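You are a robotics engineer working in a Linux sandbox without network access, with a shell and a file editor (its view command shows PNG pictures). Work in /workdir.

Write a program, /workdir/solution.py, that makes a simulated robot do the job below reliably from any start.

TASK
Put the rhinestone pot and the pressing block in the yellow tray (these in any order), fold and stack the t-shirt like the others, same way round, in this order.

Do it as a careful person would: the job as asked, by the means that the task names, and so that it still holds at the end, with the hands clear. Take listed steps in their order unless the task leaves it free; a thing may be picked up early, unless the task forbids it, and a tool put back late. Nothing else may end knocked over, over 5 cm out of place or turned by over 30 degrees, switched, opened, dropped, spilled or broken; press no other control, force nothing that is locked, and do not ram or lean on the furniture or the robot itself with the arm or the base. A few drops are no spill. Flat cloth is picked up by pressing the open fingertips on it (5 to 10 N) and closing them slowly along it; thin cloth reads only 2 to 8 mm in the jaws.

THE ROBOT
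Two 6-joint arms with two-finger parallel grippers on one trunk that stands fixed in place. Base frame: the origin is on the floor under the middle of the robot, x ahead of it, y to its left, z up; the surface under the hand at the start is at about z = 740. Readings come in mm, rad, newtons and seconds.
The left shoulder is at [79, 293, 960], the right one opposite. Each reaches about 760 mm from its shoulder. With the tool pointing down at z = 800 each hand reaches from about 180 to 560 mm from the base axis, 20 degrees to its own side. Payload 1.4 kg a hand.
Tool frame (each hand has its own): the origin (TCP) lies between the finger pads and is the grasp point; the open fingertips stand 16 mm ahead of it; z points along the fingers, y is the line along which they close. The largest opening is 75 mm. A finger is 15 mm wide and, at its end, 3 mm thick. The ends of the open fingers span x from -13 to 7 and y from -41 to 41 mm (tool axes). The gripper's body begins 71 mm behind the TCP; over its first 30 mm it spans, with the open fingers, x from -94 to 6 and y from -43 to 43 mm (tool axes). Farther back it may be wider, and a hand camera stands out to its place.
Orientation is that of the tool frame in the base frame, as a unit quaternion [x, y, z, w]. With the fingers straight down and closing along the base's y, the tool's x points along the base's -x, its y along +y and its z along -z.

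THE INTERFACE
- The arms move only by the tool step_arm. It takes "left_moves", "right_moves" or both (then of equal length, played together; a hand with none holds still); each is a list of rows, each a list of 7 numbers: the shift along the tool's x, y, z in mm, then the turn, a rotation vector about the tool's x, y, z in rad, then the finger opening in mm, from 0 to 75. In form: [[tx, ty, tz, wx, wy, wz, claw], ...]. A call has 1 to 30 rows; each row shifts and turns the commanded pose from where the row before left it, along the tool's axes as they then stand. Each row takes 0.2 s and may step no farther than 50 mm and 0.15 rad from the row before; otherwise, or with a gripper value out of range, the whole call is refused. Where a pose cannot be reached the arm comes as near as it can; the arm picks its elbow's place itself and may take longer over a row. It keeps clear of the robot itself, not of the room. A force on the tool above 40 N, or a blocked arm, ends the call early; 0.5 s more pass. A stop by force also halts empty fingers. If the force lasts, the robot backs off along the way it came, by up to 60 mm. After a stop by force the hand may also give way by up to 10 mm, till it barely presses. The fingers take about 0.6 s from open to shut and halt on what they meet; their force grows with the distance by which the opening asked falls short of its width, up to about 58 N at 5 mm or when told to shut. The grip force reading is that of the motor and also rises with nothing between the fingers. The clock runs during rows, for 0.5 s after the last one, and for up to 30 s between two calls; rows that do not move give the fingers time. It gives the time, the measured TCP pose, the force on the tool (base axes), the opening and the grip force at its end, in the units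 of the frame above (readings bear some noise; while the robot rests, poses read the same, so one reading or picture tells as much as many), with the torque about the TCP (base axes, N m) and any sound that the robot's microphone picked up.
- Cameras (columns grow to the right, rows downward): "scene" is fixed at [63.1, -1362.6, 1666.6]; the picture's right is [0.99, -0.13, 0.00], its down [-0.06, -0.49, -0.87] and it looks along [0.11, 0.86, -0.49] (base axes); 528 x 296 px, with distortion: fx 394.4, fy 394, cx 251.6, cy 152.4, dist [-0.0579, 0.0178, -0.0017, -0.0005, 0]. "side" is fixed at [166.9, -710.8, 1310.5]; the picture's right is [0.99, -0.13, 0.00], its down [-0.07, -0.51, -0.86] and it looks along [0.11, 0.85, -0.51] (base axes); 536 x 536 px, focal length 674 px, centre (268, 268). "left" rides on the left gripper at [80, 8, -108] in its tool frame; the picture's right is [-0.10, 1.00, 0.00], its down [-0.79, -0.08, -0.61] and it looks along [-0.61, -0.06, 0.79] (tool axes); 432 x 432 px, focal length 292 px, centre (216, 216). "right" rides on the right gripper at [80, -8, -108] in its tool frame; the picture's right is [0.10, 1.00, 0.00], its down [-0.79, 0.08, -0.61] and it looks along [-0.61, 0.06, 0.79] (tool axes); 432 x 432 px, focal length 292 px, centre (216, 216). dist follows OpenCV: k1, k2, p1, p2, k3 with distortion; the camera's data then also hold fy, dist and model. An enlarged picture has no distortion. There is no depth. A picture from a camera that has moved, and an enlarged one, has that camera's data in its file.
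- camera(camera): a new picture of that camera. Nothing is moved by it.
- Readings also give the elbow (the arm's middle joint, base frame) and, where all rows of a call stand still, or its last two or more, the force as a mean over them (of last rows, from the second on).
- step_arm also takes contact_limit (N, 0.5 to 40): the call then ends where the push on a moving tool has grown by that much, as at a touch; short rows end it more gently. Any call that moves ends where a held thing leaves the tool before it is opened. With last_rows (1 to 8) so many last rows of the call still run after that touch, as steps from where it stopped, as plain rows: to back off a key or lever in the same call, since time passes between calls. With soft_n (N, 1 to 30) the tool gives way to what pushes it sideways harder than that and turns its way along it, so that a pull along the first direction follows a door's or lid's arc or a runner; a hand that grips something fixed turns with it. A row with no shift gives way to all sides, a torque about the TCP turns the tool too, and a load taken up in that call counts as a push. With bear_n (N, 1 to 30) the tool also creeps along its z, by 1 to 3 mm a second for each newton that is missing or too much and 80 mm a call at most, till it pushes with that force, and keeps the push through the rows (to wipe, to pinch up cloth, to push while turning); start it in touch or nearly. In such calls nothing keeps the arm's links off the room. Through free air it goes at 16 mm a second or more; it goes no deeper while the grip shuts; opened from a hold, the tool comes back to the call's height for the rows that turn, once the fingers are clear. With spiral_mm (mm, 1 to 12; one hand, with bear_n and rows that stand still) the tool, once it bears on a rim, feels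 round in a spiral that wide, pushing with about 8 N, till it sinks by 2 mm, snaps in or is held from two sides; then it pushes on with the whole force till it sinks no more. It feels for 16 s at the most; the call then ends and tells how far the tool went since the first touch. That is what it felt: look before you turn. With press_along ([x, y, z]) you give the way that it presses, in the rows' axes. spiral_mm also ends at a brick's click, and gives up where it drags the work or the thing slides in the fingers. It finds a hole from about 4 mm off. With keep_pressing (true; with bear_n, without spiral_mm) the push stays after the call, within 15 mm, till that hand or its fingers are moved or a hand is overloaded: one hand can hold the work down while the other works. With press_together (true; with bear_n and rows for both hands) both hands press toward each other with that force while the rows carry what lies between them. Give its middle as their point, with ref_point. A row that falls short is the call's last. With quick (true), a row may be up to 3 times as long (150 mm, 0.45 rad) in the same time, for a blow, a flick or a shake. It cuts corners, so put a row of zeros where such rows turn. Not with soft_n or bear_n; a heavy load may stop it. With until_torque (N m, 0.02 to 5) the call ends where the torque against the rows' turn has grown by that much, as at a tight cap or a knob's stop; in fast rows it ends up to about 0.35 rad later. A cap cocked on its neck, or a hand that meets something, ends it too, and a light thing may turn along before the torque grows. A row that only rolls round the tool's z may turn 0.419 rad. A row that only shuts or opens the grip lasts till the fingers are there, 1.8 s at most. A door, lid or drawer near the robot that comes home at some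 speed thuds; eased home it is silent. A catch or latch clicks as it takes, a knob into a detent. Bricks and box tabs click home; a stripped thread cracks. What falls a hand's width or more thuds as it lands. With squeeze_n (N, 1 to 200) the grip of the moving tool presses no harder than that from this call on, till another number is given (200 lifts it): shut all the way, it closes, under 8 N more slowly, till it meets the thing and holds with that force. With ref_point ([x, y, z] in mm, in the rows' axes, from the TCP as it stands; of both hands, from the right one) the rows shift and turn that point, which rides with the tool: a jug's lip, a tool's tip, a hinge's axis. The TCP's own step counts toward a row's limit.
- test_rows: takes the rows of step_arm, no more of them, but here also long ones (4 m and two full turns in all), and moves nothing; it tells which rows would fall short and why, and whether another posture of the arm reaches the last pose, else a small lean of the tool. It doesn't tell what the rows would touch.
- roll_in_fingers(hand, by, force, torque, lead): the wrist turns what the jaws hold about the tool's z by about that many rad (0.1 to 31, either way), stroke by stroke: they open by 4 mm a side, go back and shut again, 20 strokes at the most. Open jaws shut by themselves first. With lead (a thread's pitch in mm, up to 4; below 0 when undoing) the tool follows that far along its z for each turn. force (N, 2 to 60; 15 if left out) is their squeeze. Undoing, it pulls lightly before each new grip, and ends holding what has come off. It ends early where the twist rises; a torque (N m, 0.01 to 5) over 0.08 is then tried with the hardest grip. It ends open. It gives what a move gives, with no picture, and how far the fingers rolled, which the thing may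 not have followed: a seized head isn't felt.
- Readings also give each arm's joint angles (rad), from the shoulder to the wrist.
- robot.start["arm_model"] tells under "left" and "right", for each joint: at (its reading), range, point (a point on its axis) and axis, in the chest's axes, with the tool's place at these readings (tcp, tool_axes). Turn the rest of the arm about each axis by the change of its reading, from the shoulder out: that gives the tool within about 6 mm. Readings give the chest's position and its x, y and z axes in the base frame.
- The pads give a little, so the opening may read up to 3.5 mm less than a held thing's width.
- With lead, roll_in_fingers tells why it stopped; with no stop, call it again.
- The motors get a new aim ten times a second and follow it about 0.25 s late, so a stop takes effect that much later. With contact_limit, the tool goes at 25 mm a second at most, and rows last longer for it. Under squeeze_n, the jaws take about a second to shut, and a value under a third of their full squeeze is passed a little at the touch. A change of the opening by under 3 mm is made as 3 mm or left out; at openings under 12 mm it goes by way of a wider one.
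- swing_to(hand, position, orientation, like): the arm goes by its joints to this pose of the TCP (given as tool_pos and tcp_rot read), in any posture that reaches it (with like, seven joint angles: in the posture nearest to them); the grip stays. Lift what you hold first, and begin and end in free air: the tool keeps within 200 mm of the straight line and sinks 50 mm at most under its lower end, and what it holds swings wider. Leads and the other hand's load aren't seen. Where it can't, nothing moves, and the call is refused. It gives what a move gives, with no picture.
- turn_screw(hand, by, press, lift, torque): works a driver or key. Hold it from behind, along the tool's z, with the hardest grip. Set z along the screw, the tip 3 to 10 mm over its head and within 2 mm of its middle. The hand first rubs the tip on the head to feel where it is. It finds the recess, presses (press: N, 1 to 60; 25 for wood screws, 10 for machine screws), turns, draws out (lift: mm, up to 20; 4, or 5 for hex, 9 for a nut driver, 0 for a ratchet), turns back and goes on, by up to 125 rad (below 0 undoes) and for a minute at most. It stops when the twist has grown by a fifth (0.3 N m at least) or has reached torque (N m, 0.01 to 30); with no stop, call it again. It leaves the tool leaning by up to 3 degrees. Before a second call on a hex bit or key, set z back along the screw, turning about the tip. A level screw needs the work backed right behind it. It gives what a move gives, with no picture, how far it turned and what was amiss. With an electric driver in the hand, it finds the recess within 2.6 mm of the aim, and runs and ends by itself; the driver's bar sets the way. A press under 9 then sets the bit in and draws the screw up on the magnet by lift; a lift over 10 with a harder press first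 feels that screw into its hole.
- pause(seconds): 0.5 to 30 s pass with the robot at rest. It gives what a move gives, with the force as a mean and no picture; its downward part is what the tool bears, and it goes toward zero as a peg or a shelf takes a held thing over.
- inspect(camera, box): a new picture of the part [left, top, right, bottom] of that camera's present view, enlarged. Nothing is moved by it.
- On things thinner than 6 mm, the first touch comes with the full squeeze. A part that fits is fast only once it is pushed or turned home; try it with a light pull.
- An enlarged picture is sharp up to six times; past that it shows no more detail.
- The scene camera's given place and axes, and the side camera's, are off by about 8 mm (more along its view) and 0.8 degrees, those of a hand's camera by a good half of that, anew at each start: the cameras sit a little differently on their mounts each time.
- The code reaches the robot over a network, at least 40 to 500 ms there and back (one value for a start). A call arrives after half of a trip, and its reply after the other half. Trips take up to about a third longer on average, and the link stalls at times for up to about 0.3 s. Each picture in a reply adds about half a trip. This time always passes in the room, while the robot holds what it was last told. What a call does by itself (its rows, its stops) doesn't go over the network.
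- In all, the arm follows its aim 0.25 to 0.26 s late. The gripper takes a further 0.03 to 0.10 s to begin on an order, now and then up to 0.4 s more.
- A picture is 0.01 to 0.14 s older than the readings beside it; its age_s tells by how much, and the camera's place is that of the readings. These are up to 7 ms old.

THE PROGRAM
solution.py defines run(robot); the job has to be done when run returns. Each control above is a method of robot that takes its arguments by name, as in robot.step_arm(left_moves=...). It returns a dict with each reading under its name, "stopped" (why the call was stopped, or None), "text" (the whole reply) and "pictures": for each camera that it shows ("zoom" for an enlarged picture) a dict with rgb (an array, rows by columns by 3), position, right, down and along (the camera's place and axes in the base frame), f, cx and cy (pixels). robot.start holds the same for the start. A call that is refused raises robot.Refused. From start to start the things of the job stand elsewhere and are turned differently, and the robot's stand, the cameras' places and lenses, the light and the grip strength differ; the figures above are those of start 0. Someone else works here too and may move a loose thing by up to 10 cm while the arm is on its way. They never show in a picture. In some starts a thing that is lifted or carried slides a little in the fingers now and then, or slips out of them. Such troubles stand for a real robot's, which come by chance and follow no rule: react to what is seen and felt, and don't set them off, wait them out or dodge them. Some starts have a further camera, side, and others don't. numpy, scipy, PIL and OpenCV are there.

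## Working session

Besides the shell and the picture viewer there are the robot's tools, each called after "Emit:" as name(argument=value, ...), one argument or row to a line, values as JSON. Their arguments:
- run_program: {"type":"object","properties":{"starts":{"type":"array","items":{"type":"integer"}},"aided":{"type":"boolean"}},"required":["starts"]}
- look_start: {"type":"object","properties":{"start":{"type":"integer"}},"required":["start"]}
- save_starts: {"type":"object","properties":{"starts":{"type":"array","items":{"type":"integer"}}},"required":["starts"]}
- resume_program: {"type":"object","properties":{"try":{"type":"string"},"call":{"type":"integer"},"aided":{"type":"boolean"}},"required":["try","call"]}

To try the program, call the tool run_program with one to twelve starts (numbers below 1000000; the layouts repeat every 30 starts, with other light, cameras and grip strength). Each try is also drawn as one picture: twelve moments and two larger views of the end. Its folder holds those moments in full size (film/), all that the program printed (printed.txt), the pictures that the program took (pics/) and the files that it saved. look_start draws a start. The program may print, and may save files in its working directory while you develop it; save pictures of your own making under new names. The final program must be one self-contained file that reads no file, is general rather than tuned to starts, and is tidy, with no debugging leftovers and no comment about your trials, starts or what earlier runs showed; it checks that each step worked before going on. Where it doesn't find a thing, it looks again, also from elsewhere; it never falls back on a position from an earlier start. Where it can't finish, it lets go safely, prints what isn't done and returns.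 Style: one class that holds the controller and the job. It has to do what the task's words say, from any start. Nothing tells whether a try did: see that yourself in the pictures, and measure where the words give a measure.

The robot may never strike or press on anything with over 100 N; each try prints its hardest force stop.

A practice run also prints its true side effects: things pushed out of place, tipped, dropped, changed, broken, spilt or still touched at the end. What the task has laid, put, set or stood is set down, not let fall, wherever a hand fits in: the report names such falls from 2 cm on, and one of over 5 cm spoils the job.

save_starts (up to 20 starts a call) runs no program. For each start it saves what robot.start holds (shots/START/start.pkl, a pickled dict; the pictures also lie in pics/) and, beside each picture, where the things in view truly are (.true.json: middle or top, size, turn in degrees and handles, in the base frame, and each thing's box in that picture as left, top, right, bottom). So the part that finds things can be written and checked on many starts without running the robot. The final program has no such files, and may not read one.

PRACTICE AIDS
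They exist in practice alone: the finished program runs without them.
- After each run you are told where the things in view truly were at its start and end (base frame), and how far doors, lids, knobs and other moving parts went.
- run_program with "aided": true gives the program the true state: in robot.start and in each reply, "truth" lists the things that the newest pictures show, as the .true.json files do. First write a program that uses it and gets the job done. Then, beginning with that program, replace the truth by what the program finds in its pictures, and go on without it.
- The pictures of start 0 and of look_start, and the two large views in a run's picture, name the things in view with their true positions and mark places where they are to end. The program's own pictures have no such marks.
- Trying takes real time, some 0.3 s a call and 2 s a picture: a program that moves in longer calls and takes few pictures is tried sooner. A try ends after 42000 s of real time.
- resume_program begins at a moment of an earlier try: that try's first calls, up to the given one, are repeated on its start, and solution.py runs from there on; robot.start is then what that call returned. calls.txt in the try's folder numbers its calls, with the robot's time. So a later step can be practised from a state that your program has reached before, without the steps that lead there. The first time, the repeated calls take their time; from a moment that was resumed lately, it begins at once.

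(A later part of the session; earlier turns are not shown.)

```bash
cd /workdir && cat job.py
```

```text
"""Puts the rhinestone pot and the pressing block in the tray, then folds the t-shirt and stacks it.

Both sides of the shirt are folded in and the hem is laid over the collar. The packet is spun round on
the table, hung from its fold and laid on the pile, which brings the collar to the top. That takes both
hands, so the pile is slid to where both reach and slid back afterwards.

Lengths are in mm. A pose on the table is (x, y, angle); a shirt's angle points toward its collar.
"""
from contextlib import suppress

import cv2
import numpy as np
from numpy import radians as rad
from scipy.optimize import least_squares
from scipy.spatial import cKDTree
from scipy.spatial.transform import Rotation

HANDS = ("left", "right")
SIDE = {"left": 1, "right": -1}
OTHER = {"left": "right", "right": "left"}
JOINTS = [0, 1, 3, 4, 5, 6]
UP = np.array([0.0, 0.0, 1.0])
TABLE = 740.0
PILE_TOP = TABLE + 42
TIP = np.array([-3.0, 0.0, 16.0])
ELBOW = 0.55
LAG = np.array([0.004, 0.014, 0.014, 0.010, 0.012, 0.011])
STIFFNESS = np.array([80.0, 80.0, 80.0, 10.0, 10.0, 10.0])
FINGERTIPS = np.array([[4.5, -39.3, 16.0], [4.5, 39.3, 16.0]])
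# Spheres that cover an arm: link (upper arm, forearm, wrist, tool), centre and radius; the last two are the fingers.
HULL = np.array([(0, 200, 0, 0, 45), (0, 275, 0, 0, 65), (1, 58, -45, 0, 65), (1, 145, -25, 0, 38), (1, 200, -11, 0, 40),
                 (1, 245, 0, 0, 51), (2, 31, 3, 0, 45), (2, 95, -22, 0, 38), (3, -45, 0, -154, 35), (3, -45, 0, -110, 33),
                 (3, -80, -42, -64, 18), (3, -80, 42, -64, 18), (3, -8, -50, -66, 18), (3, -8, 50, -66, 18),
                 (3, 20, 0, -118, 14), (3, 55, 0, -118, 14), (3, 90, 0, -118, 20), (3, -30, 0, -35, 24), (3, -3, 0, 0, 20)])


def mirrored(half):
    return np.vstack([half, np.array(half)[::-1] * [1, -1]]).astype(float)


def oblong(length, width):
    return mirrored([(-length / 2, width / 2), (length / 2, width / 2)])


SHIRT = mirrored([(0, 167), (262, 167), (247, 206), (337, 262), (347, 257), (382, 198), (409, 142), (440, 66),
                  (452, 54), (441, 35), (436, 15)])
FOLDED = mirrored([(-112, 84), (-40, 91), (95, 92), (103, 66), (113, 54), (103, 35), (98, 15)])
LID = 21 * np.c_[np.cos(rad(np.arange(0, 360, 15))), np.sin(rad(np.arange(0, 360, 15)))]
# What is looked for: its colour, its outline and holes from above, between which heights, and the angles to try.
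LOOKS = dict(shirt=("teal", [SHIRT], (3, 3), np.arange(-30, 31, 5)),
             pile=("teal", [FOLDED], (10, 32), np.arange(-45, 46, 5)),
             stack=("teal", [FOLDED], (10, 56), np.arange(-30, 31, 5)),
             tray=("yellow", [oblong(170, 110)], (4, 24), np.arange(-90, 90, 3)),
             pot=("dark", [LID, oblong(28, 28)], (31, 33), np.arange(0, 90, 10)),
             block=("brown", [oblong(75, 36)], (9, 26), np.arange(-90, 90, 5)))
# What goes in the tray: half length and half width, and its place along the tray.
LOOSE = dict(pot=(np.array([21.0, 21.0]), 46), block=(np.array([37.5, 18.0]), -28))
TRAY = np.array([85.0, 55.0])
# The table stands in a corner: how far the walls are behind and to the left of the flat shirt's hem.
CORNER = np.array([575.0, 605.0])
# How far from the shirt's middle the side folds run, at the hem and at the shoulder.
CREASE = np.array([94.0, 86.0])
# The packet's way onto the pile: along and across it, height over it, the two hands' lean and their pitch.
LAYING = [(130, 10, 260, (50, 15), 0), (125, 10, 179, (50, 15), 0), (60, 10, 172, (50, 15), 5),
          (-5, 5, 120, (50, 15), 15), (-65, 0, 55, (40, 22), 30), (-86, 0, 20, (36, 26), 30)]


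def rot(vector):
    return cv2.Rodrigues(np.asarray(vector, float))[0]


def rotvec(matrix):
    return Rotation.from_matrix(matrix).as_rotvec()


def norm(vector):
    return float(np.linalg.norm(vector))


def heading(angle):
    return np.array([np.cos(angle), np.sin(angle), 0.0])


def bearing(vector):
    return float(np.arctan2(vector[1], vector[0]))


def wrap(angle, period=2 * np.pi):
    return (angle + period / 2) % period - period / 2


def tool(yaw=0.0, tilt=0.0, roll=0.0):
    """Fingers down and rolled, then leant by tilt so that they point toward the bearing yaw."""
    return rot(yaw * UP) @ rot([0, -tilt, 0]) @ rot(roll * UP) @ np.diag([-1.0, 1.0, -1.0])


def blend(a, b, share):
    return a @ rot(rotvec(a.T @ b) * share)


def placed(points, pose):
    """Plane points given in the frame pose = (x, y, angle), in the base frame."""
    return np.asarray(points, float) @ rot(pose[2] * UP)[:2, :2].T + pose[:2]


def local(points, pose):
    return (np.asarray(points, float)[..., :2] - pose[:2]) @ rot(pose[2] * UP)[:2, :2]


def block_gap(block, points):
    """Distances of points from a block (pose, half sizes, top), and the ways in which they grow."""
    pose, half, top = block
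    flat = local(points, pose)
    beyond = np.c_[np.abs(flat) - half, points[:, 2] - top]
    away = np.where(beyond.max(1, keepdims=True) > 0, np.maximum(beyond, 0), beyond == beyond.max(1, keepdims=True))
    away /= np.linalg.norm(away, axis=1)[:, None]
    return (away * beyond).sum(1), (away * np.c_[np.sign(flat), np.ones(len(flat))]) @ rot(pose[2] * UP).T


def outline_points(polygon):
    """Points a millimetre apart along a clockwise polygon, with their outward normals."""
    points, normals = [], []
    for a, b in zip(polygon, np.roll(polygon, -1, 0)):
        n = int(norm(b - a)) + 1
        points.append(a + (b - a) * ((np.arange(n) + 0.5) / n)[:, None])
        normals.append(np.tile([a[1] - b[1], b[0] - a[0]], (n, 1)) / norm(b - a))
    return np.vstack(points), np.vstack(normals)


def align(edge, polygon, pose, limit=np.inf):
    """The pose at which the polygon, as far to the left as limit, best fits edge points with their normals."""
    points, normals = outline_points(polygon)
    points, normals = points[points[:, 1] < limit], normals[points[:, 1] < limit]
    tree = cKDTree(np.c_[points, 30 * normals])
    for gate in (45, 35, 25, 18, 14, 12):
        distance, index = tree.query(np.c_[local(edge, pose), 30 * local(edge[:, 2:], pose * [0, 0, 1])])
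        seen, index = edge[distance < gate], index[distance < gate]
        if len(seen) < 60:
            raise RuntimeError("the cloth does not lie where it should")
        pose = least_squares(lambda x: ((local(seen, x) - points[index]) * normals[index]).sum(1), pose,
                             loss="cauchy", f_scale=gate / 6, x_scale=[1, 1, 0.005]).x
    return pose


def border(edge, pose, axis, sign, near, span, gate=45):
    """Where the side that faces one way of an axis of pose lies at both ends of a span (at near, if unseen)."""
    points, normals = local(edge, pose), local(edge[:, 2:], pose * [0, 0, 1])
    share = (points[:, 1 - axis] - span[0]) / (span[1] - span[0])
    use = (sign * normals[:, axis] > 0.7) & (share > 0) & (share < 1) & (np.abs(points[:, axis] - near) < gate)
    if use.sum() < 20:
        return np.full(2, float(near))
    share, value = share[use], points[use, axis]
    return least_squares(lambda x: np.r_[x[0] * (1 - share) + x[1] * share - value, 0.3 * (x[1] - x[0])],
                         [np.median(value)] * 2, loss="soft_l1", f_scale=3).x


def fit_folded(edge, pose, length):
    """For folded cloth whose lower edge has its middle about at pose: that pose, the cloth's length,
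    and where its left and right sides lie at both ends."""
    edge = edge[(np.abs(local(edge, pose) - [length / 2, 0]) < [length / 2 + 60, 135]).all(1)]
    if len(edge) < 200:
        raise RuntimeError("the t-shirt does not lie where it should")
    turn = np.angle(np.sum(((edge[:, 2] + 1j * edge[:, 3]) * np.exp(-1j * pose[2])) ** 4)) / 4
    pose = np.r_[placed([length / 2, 0], pose) - length / 2 * heading(pose[2] + turn)[:2], pose[2] + turn]
    for gate in (60, 35, 35):
        sides = np.array([border(edge, pose, 1, side, 90 * side, (10, length - 20), gate) for side in (1, -1)])
        lower = border(edge, pose, 0, -1, 0, (-70, 70), gate)
        turn = (np.diff(sides.mean(0)) * length - np.diff(lower) * 140)[0] / (length ** 2 + 140 ** 2)
        pose = np.r_[placed([lower.mean(), sides.mean() - turn * length / 2], pose), pose[2] + turn]
    return pose, float(np.percentile(local(edge, pose)[:, 0], 96)), sides


def neckline(edge, pose, near):
    """How far to the left of the line pose the middle of the collar lies, about near ahead (0 if unseen)."""
    points, normals = local(edge, pose), local(edge[:, 2:], pose * [0, 0, 1])
    points = points[(np.abs(points - [near, 0]) < [35, 115]).all(1) & (normals[:, 0] > 0.3)]
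    fits = [(3.0, 0.0)]
    for middle in np.arange(-50.0, 51.0):
        along, across = (points[np.abs(points[:, 1] - middle) < 72] - [0, middle]).T
        if len(along) > 40:
            rest = along - np.interp(np.abs(across), FOLDED[6:1:-1, 1], FOLDED[6:1:-1, 0])
            rest -= np.polyval(np.polyfit(across, rest, 1), across)
            fits.append((np.minimum(np.abs(rest), 6).mean(), middle))
    return min(fits)[1]


def project(view, points):
    q = (points - view["position"]) @ view["axes"]
    depth = np.where(q[..., 2:] > 1, q[..., 2:], np.nan)
    return view["centre"] + view["f"] * q[..., :2] / depth


def ground(view, pixels, z):
    rays = np.c_[(pixels - view["centre"]) / view["f"], np.ones(len(pixels))] @ view["axes"].T
    return view["position"] + rays * ((z - view["position"][2]) / np.minimum(rays[:, 2], -1e-3))[:, None]


def tealness(rgb):
    return (rgb[..., 1] - rgb[..., 0]) / (rgb[..., 1] + rgb[..., 0] + 12)


class Job:
    def __init__(self, robot):
        self.robot = robot
        self.now = robot.start
        self.model, self.error, self.aim, self.joints, self.drag, self.width = ({} for _ in range(6))
        self.hidden, self.seen, self.shirt, self.corner = {}, {}, None, np.array([900.0, 700.0])
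        self.blocks = dict(stand=(np.zeros(3), (158, 450), 880), table=(np.zeros(3), (2000, 2000), TABLE))
        for hand in HANDS:
            self.load_model(hand, robot.start["arm_model"][hand])
            self.blocks[hand] = np.r_[self.model[hand]["points"][0, :2], 0], (58, 50), 970
            self.error[hand] = np.zeros(12)
            self.width[hand] = min(75.0, self.now[hand + "_width"])
            self.resync(hand)

    # ---- kinematics

    def load_model(self, hand, model):
        chest = np.array(self.now["chest position"])
        axes = np.array(model["axis"])[JOINTS]
        limits = np.array(model["range"])[JOINTS] + [0.05, -0.05]
        limits[2, 0] = ELBOW
        self.model[hand] = dict(
            at=np.array(model["at"])[JOINTS], limits=limits, points=np.array(model["point"])[JOINTS] + chest,
            axes=axes / np.linalg.norm(axes, axis=1)[:, None], tcp=np.array(model["tcp"]) + chest,
            tool=Rotation.from_matrix(np.array(model["tool_axes"]).T).as_matrix())

    def forward(self, hand, q):
        """TCP, tool axes, joint places and joint axes at the angles q."""
        m = self.model[hand]
        turn, shift, points, axes = np.eye(3), np.zeros(3), [], []
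        for point, axis, angle in zip(m["points"], m["axes"], q - m["at"]):
            points.append(turn @ point + shift)
            axes.append(turn @ axis)
            turn = turn @ rot(axis * angle)
            shift = points[-1] - turn @ point
        return turn @ m["tcp"] + shift, turn @ m["tool"], np.array(points), np.array(axes)

    def fingertips(self, hand, q):
        """Where the middle between the fingertips truly is at the readings q, and the tool's axes."""
        p, axes = self.forward(hand, q + self.error[hand][:6])[:2]
        return p + axes @ TIP, axes

    def read_joints(self, hand):
        return np.array(self.now[hand + "_joint angles"])[JOINTS]

    def pose(self, hand):
        return self.fingertips(hand, self.read_joints(hand))

    def goal(self, hand):
        return self.fingertips(hand, self.joints[hand])

    def arrange(self, wishes, seeds=None, firm=1.0, turning=25.0, level=0.0):
        """Joints that put the fingertips at the wished places, clear of everything, with the tool
        turned as nearly as wished; and by how many mm that fails."""
        q = {**self.joints, **(seeds or {})}
        link, radius = HULL[:, 0].astype(int), HULL[:, 4]
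        moved = np.arange(6) <= np.array([1, 2, 3, 5])[link][:, None]
        low, high = np.vstack([self.model[hand]["limits"] for hand in HANDS]).T
        free = np.repeat([hand in wishes for hand in HANDS], 6)
        x = np.clip(np.r_[q["left"], q["right"]], low, high)
        for _ in range(80):
            rows, wants, centres, rates, fault = [], [], [], [], 0.0
            for n, hand in enumerate(HANDS):
                p, axes, points, spins = self.forward(hand, x[6 * n:6 * n + 6] + self.error[hand][:6])
                own = np.eye(12)[6 * n:6 * n + 6]
                along = points[2:5] - points[1:4]
                along /= np.linalg.norm(along, axis=1)[:, None]
                frames = np.r_[np.stack([along, np.cross(spins[1:4], along), spins[1:4]], -1), [axes]]
                centre = np.einsum("kij,kj->ki", frames[link], HULL[:, 1:4]) + np.r_[points[1:4], [p]][link]
                rate = np.einsum("kji,jm->kim", np.cross(spins, centre[:, None] - points) * moved[..., None], own)
                centres.append(centre)
                rates.append(rate)
                if hand not in wishes:
                    continue
                tip = p + axes @ TIP
                miss = wishes[hand][0] - tip
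                rows += [firm * np.cross(spins, tip - points).T @ own, turning * spins.T @ own,
                         level * np.cross(spins, axes[:, 1]).T[2:] @ own]
                wants += [firm * miss, turning * rotvec(wishes[hand][1] @ axes.T), [-level * axes[2, 1]]]
                fault = max(fault, firm * norm(miss))
                for name, block in self.blocks.items():
                    gap, away = block_gap(block, centre)
                    lack = np.where(np.arange(len(gap)) < len(gap) - 2 * (name == "table" or name in HANDS), radius + 12 - gap, 0)
                    rows.append(np.einsum("ki,kim->km", away, rate)[lack > 0])
                    wants.append(lack[lack > 0])
                    fault = max(fault, lack.max())
            apart = centres[0][:, None] - centres[1]
            distance = np.linalg.norm(apart, axis=-1)
            lack = radius[:, None] + radius + 22 - distance
            i, j = np.nonzero(lack > 0)
            rows.append(np.einsum("ki,kim->km", apart[i, j] / distance[i, j, None], rates[0][i] - rates[1][j]))
            wants.append(lack[i, j])
            jac, want = np.vstack(rows), np.concatenate(wants)
            fault = max(fault, lack.max())
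            slope = jac.T @ want
            jac = jac * (free & ~((x <= low) & (slope < 0)) & ~((x >= high) & (slope > 0)))
            step = np.linalg.solve(jac.T @ jac + (400 + 250 * firm * fault) * np.eye(12), jac.T @ want)
            x, before = np.clip(x + step * 0.12 / max(0.12, np.abs(step).max()), low, high), x
< truncated lines 301-840 >
...or hand in hands}, rows=2)
        end = {hand: rot(heading(self.shirt[2]) * side * rad(30 * (SIDE[hand] != side))) @ start[hand] for hand in hands}
        self.follow({hand: [(arc(hand, first + (np.pi - first) * t), blend(start[hand], end[hand], min(1, 1.3 * t)), 0.0, 0.0)
                            for t in np.r_[np.linspace(0.1, 1, 10), 1]] for hand in hands})
        self.jaws(hands, 30.0)
        self.line({hand: (self.goal(hand)[0] + 9 * UP - 12 * out, start[hand], None) for hand in hands}, step=10)
        self.shift(hands, -28 * out, step=10)
        self.shift(hands, 45 * UP, back=45, step=25)
        self.park(*hands)

    def fold_side(self, side, crease, drag=0.0):
        """Fold one side in; returns how far from the middle the fold lies at the hem and the shoulder."""
        own = HANDS[side < 0]
        spots = {own: (325, 222), OTHER[own]: (max(35, 262 - self.shirt[0]), 135)}
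        for _ in range(3):
            self.turn_over(side, spots, crease, drag)
            edge = self.rim(self.scan(), TABLE + 4, TABLE + 9)
            if side > 0:
                self.shirt = align(edge, SHIRT, self.shirt, 70)
            points = local(edge, self.shirt) * [1, side]
            points = points[(np.abs(points - [220, 0]) < [240, 275]).all(1)]
            spots, drag = {}, 0.0
            for hand, part in ((own, points[:, 0] > 235), (OTHER[own], points[:, 0] < 120)):
                if part.sum() > 30 and np.percentile(points[part, 1], 95) > crease.max() + 42:
                    u, v = points[part][points[part, 1] >= np.percentile(points[part, 1], 90)].mean(0)
                    spots[hand] = np.clip(u, max(35, 262 - self.shirt[0]), 340), v - 28
            if not spots:
                return side * border(edge, self.shirt, 1, side, side * crease.mean(), (0, 430)), edge
            self.note("REFOLD", spots)  # dev
        raise RuntimeError("a side of the t-shirt would not stay folded")

    def rub(self, way, yaws, z):
        """Press the right hand's open fingers on cloth at height z, and take it along a way over the table."""
        self.park("left")
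        self.travel({"right": (np.r_[way[0], z + 77], tool(yaws[0]), 75.0)}, rest=0)
        self.line({"right": (np.r_[way[0], z + 17], None, None)}, step=20, rest=1)
        self.line({"right": (np.r_[way[0], z], None, None)}, rows=4, rest=1, push=(0, 4))
        self.follow({"right": [(np.r_[p, z], tool(yaw), 75.0, 4.0) for p, yaw in zip(way, yaws)]})
        self.shift(["right"], 70 * UP, step=15)

    def fold_sides(self):
        """Fold both sides in and leave the hem where both hands get at it; returns half its width."""
        self.shirt = align(self.rim(self.scan(), TABLE + 3, TABLE + 3), SHIRT, self.shirt)
        left = self.fold_side(1, CREASE, min(-12, self.tray_edge() - 125) - self.shirt[1])[0]
        self.note("left", left.round(), self.shirt.round(2))  # dev
        edge = self.fold_side(-1, CREASE - np.clip(left - CREASE, -12, 12) / 2)[1]
        for _ in range(3):
            self.shirt, length, sides = fit_folded(edge, self.shirt, 440)
            self.note("strip", self.shirt.round(2), round(length), sides.round().tolist())  # dev
            if length < 380 or np.abs(sides).max() > 125:
                raise RuntimeError("the t-shirt's sides are not folded straight")
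            if self.shirt[0] > 236:
                return np.abs(sides[:, 0]).mean()
            ahead = 262 - self.shirt[0]
            self.rub([placed([335 + ahead * t, 0], self.shirt) for t in np.linspace(0, 1, 8)], [self.shirt[2]] * 8, TABLE + 6)
            self.shirt[:2] = placed([ahead - 8, 0], self.shirt)
            edge = self.rim(self.scan(), TABLE + 4, TABLE + 9)
        raise RuntimeError("the t-shirt's hem is too near to be pinched")

    def carry(self, pose, along, half, z, lean=(30, 30), pitch=0.0, **options):
        """Move both hands, half a span to each side of a point of the line pose."""
        nod = rot(-heading(pose[2] + np.pi / 2) * rad(pitch))
        done = self.line({hand: (np.r_[placed([along, side * half], pose), z], nod @ tool(pose[2] - side * np.pi / 2, rad(tilt)), None)
                          for (hand, side), tilt in zip(SIDE.items(), lean)}, **options)
        if not (done and all(self.holds(hand) for hand in HANDS)):
            raise RuntimeError("the cloth slipped out of the fingers")

    def pinch_edge(self, pose, half, bite, thickness=0.9):
        """Pinch both corners of the edge whose middle is at pose, with the cloth ahead of it;
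        returns how far along and across that pose each hand has taken it."""
        self.park(*HANDS)
        facing = wrap(pose[2], np.pi)
        sign = round(np.cos(pose[2] - facing))
        caught = self.pinch({hand: (placed([bite, sign * side * half], pose), -heading(pose[2])[:2],
                                    tool(facing - side * np.pi / 2, rad(30))) for hand, side in SIDE.items()},
                            bite + 8.0, thickness)
        return np.array([(local(caught[hand], pose)[0], local(self.pose(hand)[0], pose)[1]) for hand in HANDS]).T

    def unroll(self, way):
        """Let go of an edge, and stroke out the roll that the pinch has left in it."""
        self.jaws(HANDS, 30.0)
        self.shift(HANDS, 4 * UP + 30 * way, step=10)
        self.shift(HANDS, 15 * UP + 25 * way, back=45, step=20)
        self.shift(HANDS, 50 * UP)
        self.park(*HANDS)

    def halve(self, half):
        """Lay the hem over the collar, with the shirt drawn nearer on the way."""
        bite, half = np.abs(self.pinch_edge(self.shirt, max(54, half - 28), 33)).mean(1) + [0, 3]
        self.carry(self.shirt, bite + 10, half, TABLE + 74)
        self.shirt[:2] += heading(self.shirt[2])[:2] * (145 - self.shirt[0])
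        self.carry(self.shirt, bite + 80, half, TABLE + 174, step=20, rest=1)
        self.carry(self.shirt, 250, half, TABLE + 169)
        self.carry(self.shirt, 350, half, TABLE + 109)
        self.carry(self.shirt, self.V["hem"] - bite, half, TABLE + 26, step=25, rest=1)
        self.unroll(heading(self.shirt[2]))
        return np.r_[placed([225, 0], self.shirt), self.shirt[2]]

    def find_packet(self, pose):
        """The halved shirt whose fold's middle is about at pose: that pose, and half the fold's width."""
        for hand in ("right", "left"):
            views = self.peek(hand, placed([110, 0], pose))
            self.mosaic(views, placed([110, 0], pose), TABLE + 10, 200, 'pack')  # dev
            with suppress(RuntimeError):
                edge = self.rim(views, TABLE + 4, TABLE + 14)
                packet, length, sides = fit_folded(edge, pose, 220)
                self.note("packet", packet[:2].round(), np.degrees(packet[2]).round(), round(length), sides.round().tolist(), "neck", neckline(edge, packet, length - 10))  # dev
                if abs(length - 225) < 45:
                    return packet, np.abs(sides[:, 0]).mean()
        raise RuntimeError("the t-shirt is not folded in half")

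    def spin(self, packet, angle):
        """Turn the packet on the table under the open fingers, and leave it next to the tray."""
        start = placed([105, 0], packet)
        turn = wrap(angle - packet[2] + np.pi / 2) - np.pi / 2
        turn = turn - 2 * np.pi * (turn > np.pi / 2)
        turn += np.sign(turn) * rad(12)
        end = np.array([435.0, min(35, self.tray_edge() - 118)])
        wide = np.array([440.0, min(0, self.tray_edge() - 155)]) if abs(turn) > 1 else end
        shares = np.linspace(0, 1, 30)
        way = np.array([np.interp(shares, [0, 0.2, 0.8, 1], axis) for axis in np.array([start, wide, wide, end]).T]).T
        self.rub(way, rad(32) + turn * (shares - 0.5), TABLE + 8)
        return np.r_[end - 105 * heading(angle)[:2], angle]

    def shove(self, pile, goal):
        """Slide the pile to a pose on its left or right: far with open fingers, or a little with shut ones."""
        turn = goal[2] - pile[2]
        along, across = local(goal, pile + [0, 0, turn / 2])
        side, count = np.sign(across), int(abs(across) / 8) + 1
        poses = [pile]
        for _ in range(count):
            step = placed([along / count, across / count], poses[-1] + [0, 0, turn / count / 2])
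            poses.append(np.r_[step, poses[-1][2] + turn / count])
        opening, limit = (75.0, 45) if abs(across) > 130 else (2.0, 78)
        offset = np.clip((82 ** 2 * turn - side * 95 * along) / across, -limit, limit)

        def at(pose, gap, height):
            place = placed([offset, -side * (103 + gap)], pose)
            return np.r_[place, TABLE + height], tool(min(pose[2] - side * np.pi / 2, self.yaw_limit(place)), rad(-2)), opening

        self.note("shove", pile[:2].round(), np.degrees(pile[2]).round(), goal[:2].round(), np.degrees(goal[2]).round(), round(offset))  # dev
        self.park("left")
        self.travel({"right": at(pile, 32, 130)}, rest=0)
        self.line({"right": at(pile, 32, 7)}, step=20, rest=1, level=300)
        self.line({"right": at(pile, 0, 7)}, step=10, level=300)
        self.follow({"right": [(*at(pose, 0, 7), 0.0) for pose in [*poses[1:], poses[-1], poses[-1]]]}, level=300)
        self.shot("pushed", goal, 220)  # dev
        reached = min(poses, key=lambda pose: norm(at(pose, 0, 7)[0] - self.goal("right")[0]))
        self.line({"right": at(reached, 32, 14)}, step=12, level=300)
        self.line({"right": at(reached, 38, 140)}, level=300)
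        return reached

    def yaw_limit(self, place):
        """How far to the left the right hand can turn over a place."""
        return bearing(place - self.model["right"]["points"][0, :2]) + self.model["right"]["limits"][5, 1] - 0.05

    def fetch_pile(self, pile, y):
        """Slide the pile to that y, ending nearly square to the robot and within both hands' reach."""
        for _ in range(5):
            way = y - pile[1]
            if way < 25:
                return pile
            angle = pile[2] + np.clip(0.15 - pile[2], -way / 650, way / 650)
            x = np.clip(410, *(pile[0] - way * np.tan((pile[2] + angle) / 2 + rad([12, -12]))))
            pile = self.find_pile("pile", [self.shove(pile, np.array([x, y, angle])), pile], 110)[0]
        raise RuntimeError("the pile would not slide")

    def stack(self, packet, half, pile):
        """Hang the packet from its fold and lay it on the pile from the far edge on, collar up."""
        bites, sides = self.pinch_edge(packet, half - self.V["inset"], self.V["bite"], 3.2)
        self.shot("grip", packet, 260)  # dev
        half = np.abs(sides).mean() + 4
        skew = rad(4) + (bites[1] - bites[0]) / (2 * half)
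        self.note("bites", bites.round(), sides.round(), "skew", np.degrees(skew).round(1))  # dev
        here = np.r_[placed([bites.mean() / 2, sides.mean()], packet), packet[2] + np.pi]
        line = np.r_[placed([0, 86 * skew - sides.mean()], pile), pile[2] + skew]
        for along, height in ((-30, 58), (-90, 148), (-110, 260)):
            self.carry(here, along, half, PILE_TOP + height)
        self.shot("hang", placed([-110, 0], here), 200, 930)  # dev
        for along, across, height, lean, pitch in LAYING:
            self.carry(np.r_[placed([0, across], line), line[2]], along, half, PILE_TOP + height, lean, pitch, step=20, rest=1)
            self.shot("lay", pile, 230, 860)  # dev
        self.unroll(-heading(line[2]))

    def return_pile(self, name, pile, home):
        """Slide the pile back to where it stood; returns its pose and its outline."""
        spots = [pile, home]
        for tries_left in range(4, -1, -1):
            seen, edge = self.find_pile(name, spots, 130)
            if tries_left < 4 or name == "pile" or norm(seen[:2] - pile[:2]) > 45:
                pile = seen
            self.note("pile at", pile[:2].round(), np.degrees(pile[2]).round(), "home", home[:2].round(), np.degrees(home[2]).round())  # dev
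            way = local(pile, home)[1]
            if way < 22 or not tries_left:
                break
            goal = home
            if way > 150:
                angle = min(home[2], self.yaw_limit(placed([0, 160], home)) - np.pi / 2)
                if home[2] - angle > rad(6):
                    goal = np.r_[placed([0, 50 + 90 * (home[2] - angle)], np.r_[home[:2], (home[2] + angle) / 2]), angle]
            spots = [self.shove(pile, goal), pile]
        if norm(pile[:2] - home[:2]) > 48 or abs(pile[2] - home[2]) > rad(28):
            raise RuntimeError("the pile is not back in its place")
        return pile, edge

    def fold_and_stack(self):
        spots = [placed(spot, self.shirt) for spot in ((200, -390), (200, -550), (380, -450))]
        self.mark("stowed", spots=spots)  # dev
        half = self.fold_sides()
        self.mark("strip", spots=spots, half=half)  # dev
        packet = self.find_packet(self.halve(half))[0]
        self.mark("halved", packet=packet, spots=spots)  # dev
        home = self.find_pile("pile", spots, 170)[0]
        for _ in range(3):
            packet = self.find_packet(self.spin(packet, np.pi))[0]
            if abs(wrap(packet[2] - np.pi)) < rad(18):
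                break
        else:
            raise RuntimeError("the t-shirt would not turn round")
        name, pile = "pile", home
        try:
            pile = self.fetch_pile(home, placed([110, 0], packet)[1] - 240)
            self.mark("ready", packet=packet, pile=pile, place=home)  # dev
            self.stack(*self.find_packet(packet), pile)
            name = "stack"
        finally:
            self.release()
            pile, edge = self.return_pile(name, pile, home)
        beyond = (np.abs(local(edge, pile)) - [115, 95]).max(1)
        self.note("beyond", np.percentile(beyond[beyond < 100], [50, 90, 97]).round())  # dev
        if np.percentile(beyond[beyond < 100], 97) > 25:
            raise RuntimeError("the t-shirt hangs over the edge of the pile")

    # ---- the job

    def release(self):
        """Lower whatever is still held, let it go and move the hands out of the way."""
        shut = [hand for hand in HANDS if self.width[hand] < 1]
        if shut:
            drop = max(0.0, min(self.pose(hand)[0][2] for hand in shut) - PILE_TOP - 25)
            self.shift(shut, -drop * UP, step=20)
            self.jaws(shut, 60.0)
        self.park(*sorted(HANDS, key=lambda hand: self.goal(hand)[0][0]))

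    def work(self):
        steps = [(self.survey, "finding the t-shirt"), (self.fill_tray, "putting the pot and the block in the tray"),
                 (self.fold_and_stack, "folding and stacking the t-shirt")]
        try:
            while steps:
                steps[0][0]()
                steps.pop(0)
        except (RuntimeError, self.robot.Refused) as trouble:
            print(f"Not done: {'; '.join(text for _, text in steps)} ({trouble}).")
        with suppress(RuntimeError, self.robot.Refused):
            self.release()


def run(robot):
    Job(robot).work()
```

```bash
cd /workdir && cat dev.py t.py; ls; ls runs | tail -15
```

```text
import time,pickle,os,re,inspect,traceback
START=int(re.search(r'start(\d+)',os.getcwd()).group(1)) if 'start' in os.getcwd() else 0
def ypr(R):
    z=R[:,2]; return np.degrees([np.arctan2(-R[0,1],R[1,1]),np.arctan2(z[0],-z[2]),np.arctan2(z[1],-z[2])]).round().astype(int)
class Dev(Job):
    shots=True
    def setup(s,robot):
        s.t0=time.time(); s.f=open('log.txt','w'); s.n=0; s.truth=robot.start.get('truth',[]); s.robot=robot; s.count=0
    def __init__(s,robot):
        s.setup(robot); s.cams=robot.start['pictures']; super().__init__(robot)
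    def note(s,*a):
        if a[0]=='TROUBLE': a=('TROUBLE',[l for l in a[1].split('\n') if not l.startswith(('left_','right_','chest','clock','left joints','right joints'))])
        print('  ',*a,file=s.f,flush=True)
    def caller(s):
        return ([f.function for f in inspect.stack(0)[2:9] if f.function not in('follow','line','travel','send','run','<module>','shift','jaws','scan','<dictcomp>')]+[''])[0]
    def send(s,tracks,**k):
        goal={h:s.fingertips(h,t[-1][0]) for h,t in tracks.items()}
        ok=super().send(tracks,**k)
        for h in tracks:
            p,R=s.pose(h); F=np.array(s.now.get(h+'_mean force',s.now[h+'_ft_force']))
            print(f"[{time.time()-s.t0:.0f}s c{s.now['clock']}] {s.caller()} {h[0]} p{p.round(0)} err{(p-goal[h][0]).round(0)} ypr{ypr(R)} F{F.round(1)} w{s.now[h+'_width']} g{s.now[h+'_finger_force']}".replace('. ',' ').replace('.]',']'),file=s.f,flush=True)
        return ok
    def look(s,hand):
        r=s.robot.camera(camera=hand); s.truth=r.get('truth',s.truth); s.n+=1
        v=s.view(hand,r['pictures'][hand])
        pickle.dump(dict(v,rgb=r['pictures'][hand]['rgb'],truth=s.truth,hidden=s.hidden.get(hand)),open(f'v{s.n:02d}_{hand}.pkl','wb'))
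        return v
    def mark(s,tag,**k):
        s.note('MARK',tag,'clock',s.now['clock'])
        pickle.dump(dict({n:v for n,v in s.__dict__.items() if n in ('model','error','hidden','shirt','seen','blocks','joints','aim','drag','width','cams','corner')},**k),open(f'{tag}.pkl','wb'))
    def logtruth(s):
        for t in s.truth:
            if t['name']=='teal t-shirt': s.note('TRUTH',t['centre'],'neck',t.get('neck'),'top',t['top_z'],'open',t['lies_open'])
        P=[(t['centre'][:2],t['yaw']+90) for t in s.truth if t['name'].startswith('folded')]
        if P: s.note('TRUTH pile',P)
    def where(s,T):
        S=[t for t in T if t['name']=='teal t-shirt']; P=sorted([t for t in T+s.truth if t['name'].startswith('folded')],key=lambda t:-t['centre'][2])
        if S and P:
            pose=np.r_[P[0]['centre'][:2],rad(P[0]['yaw']+90)]; f=lambda p:'%d,%d,%d'%(*local(p,pose),p[2]-782)
            s.note('WHERE hands',*[f(s.pose(h)[0]) for h in HANDS],'neck',f(S[0]['neck']),'hem',*map(f,S[0]['own_corners'][:2]),'slv',*map(f,S[0]['own_corners'][2:]))
    def shot(s,tag,at,r=330,z=780):
        if not s.shots: return
        c='side' if 'side' in s.cams else 'scene'; pic=s.cams[c]
        q=(np.r_[at[:2],z]-pic['position'])@np.array([pic['right'],pic['down'],pic['along']]).T
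        u=np.array([pic['cx'],pic['cy']])+pic['f']*q[:2]/q[2]; k=pic['f']*r/q[2]; H,W=pic['rgb'].shape[:2]
        try: rep=s.robot.inspect(camera=c,box=[int(max(0,u[0]-k)),int(max(0,u[1]-k)),int(min(W,u[0]+k)),int(min(H,u[1]+k))])
        except Exception as e: return
        if tag in('hang','lay'): s.where(rep.get('truth',[]))
        s.n+=1; cv2.imwrite(f's{s.n:02d}_{tag}.png',rep['pictures']['zoom']['rgb'][...,::-1])
    def mosaic(s,views,spot,z=748,r=280,tag='scan'):
        if not views: return
        X,Y=np.meshgrid(spot[0]+np.arange(r,-r,-1.),spot[1]+np.arange(r,-r,-1.),indexing='ij'); tot=0;cnt=1e-9
        for v in views:
            px=np.nan_to_num(project(v,np.stack([X,Y,X*0+z],-1)),nan=-9).astype(np.float32)
            w=cv2.distanceTransform(np.pad(~s.hidden[v['hand']],1).astype(np.uint8),cv2.DIST_L2,3)[1:-1,1:-1]**4
            w=cv2.remap(w,px,None,cv2.INTER_LINEAR)[...,None]; tot=tot+w*cv2.remap(v['rgb'],px,None,cv2.INTER_CUBIC); cnt=cnt+w
        im=(tot/cnt).clip(0,255).astype(np.uint8)
        for k in range(-250,251,50):
            for j in range(-250,251,50): cv2.circle(im,(r+k,r+j),1,(255,0,0),-1)
        s.n+=1; s.count+=1; cv2.imwrite(f"t{s.n:02d}_{tag}.png",im[...,::-1]); s.logtruth()
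def resumed(robot,folder,tag):
    d=Dev.__new__(Dev); d.setup(robot)
    d.__dict__.update(pickle.load(open(f'/workdir/runs/{folder}/{tag}.pkl','rb')))
    d.now=robot.pause(seconds=0.5)
    for h in HANDS: d.width[h]=min(75.,d.now[h+'_width']); d.anchor(h)
    return d
def pop():
    import fcntl
    with open('/workdir/queue.txt','r+') as f:
        fcntl.flock(f,fcntl.LOCK_EX); L=f.read().strip().split('\n'); f.seek(0); f.truncate(); f.write('\n'.join(L[1:])+'\n')
    return eval('dict('+L[0]+')')
STARTS=[78,79,70,92,96,97,101,103,104,110,111,112]
def run(robot):
    k=STARTS.index(START)
    Dev.V=dict(inset=23,bite=44,hem=(448,438)[k%2])
    d=Dev(robot); d.note(Dev.V)
    try: d.work()
    except Exception: d.note(traceback.format_exc()); print('CRASH')
a1.py
a2.py
a3.py
a4.py
a5.py
b1.py
c1.py
c10.py
c2.py
c3.py
c4.py
c5.py
c6.py
c7.py
c8.py
c9.py
cal.pkl
cal.py
cal2.py
chk.py
col.pkl
core.py
core_v1.py
dev.py
dry.py
e1.py
e2.py
e3.py
ev.py
fitcol.py
fitcol2.py
job.py
kin.py
kp.py
lay.py
lib.py
m0.png
m15.png
mont.py
o1.py
o2.py
o3.py
off.py
old
pics
piles.pkl
queue.txt
runs
seq.py
sh.py
shots
show.py
solution.py
st.py
start0
t.py
t_fold1.py
t_full11.py
tips.py
tops.py
v.png
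vis.py
023_start79
023_start86
023_start88
024_start101
024_start103
024_start104
024_start110
024_start111
024_start112
024_start70
024_start78
024_start79
024_start92
024_start96
024_start97
```

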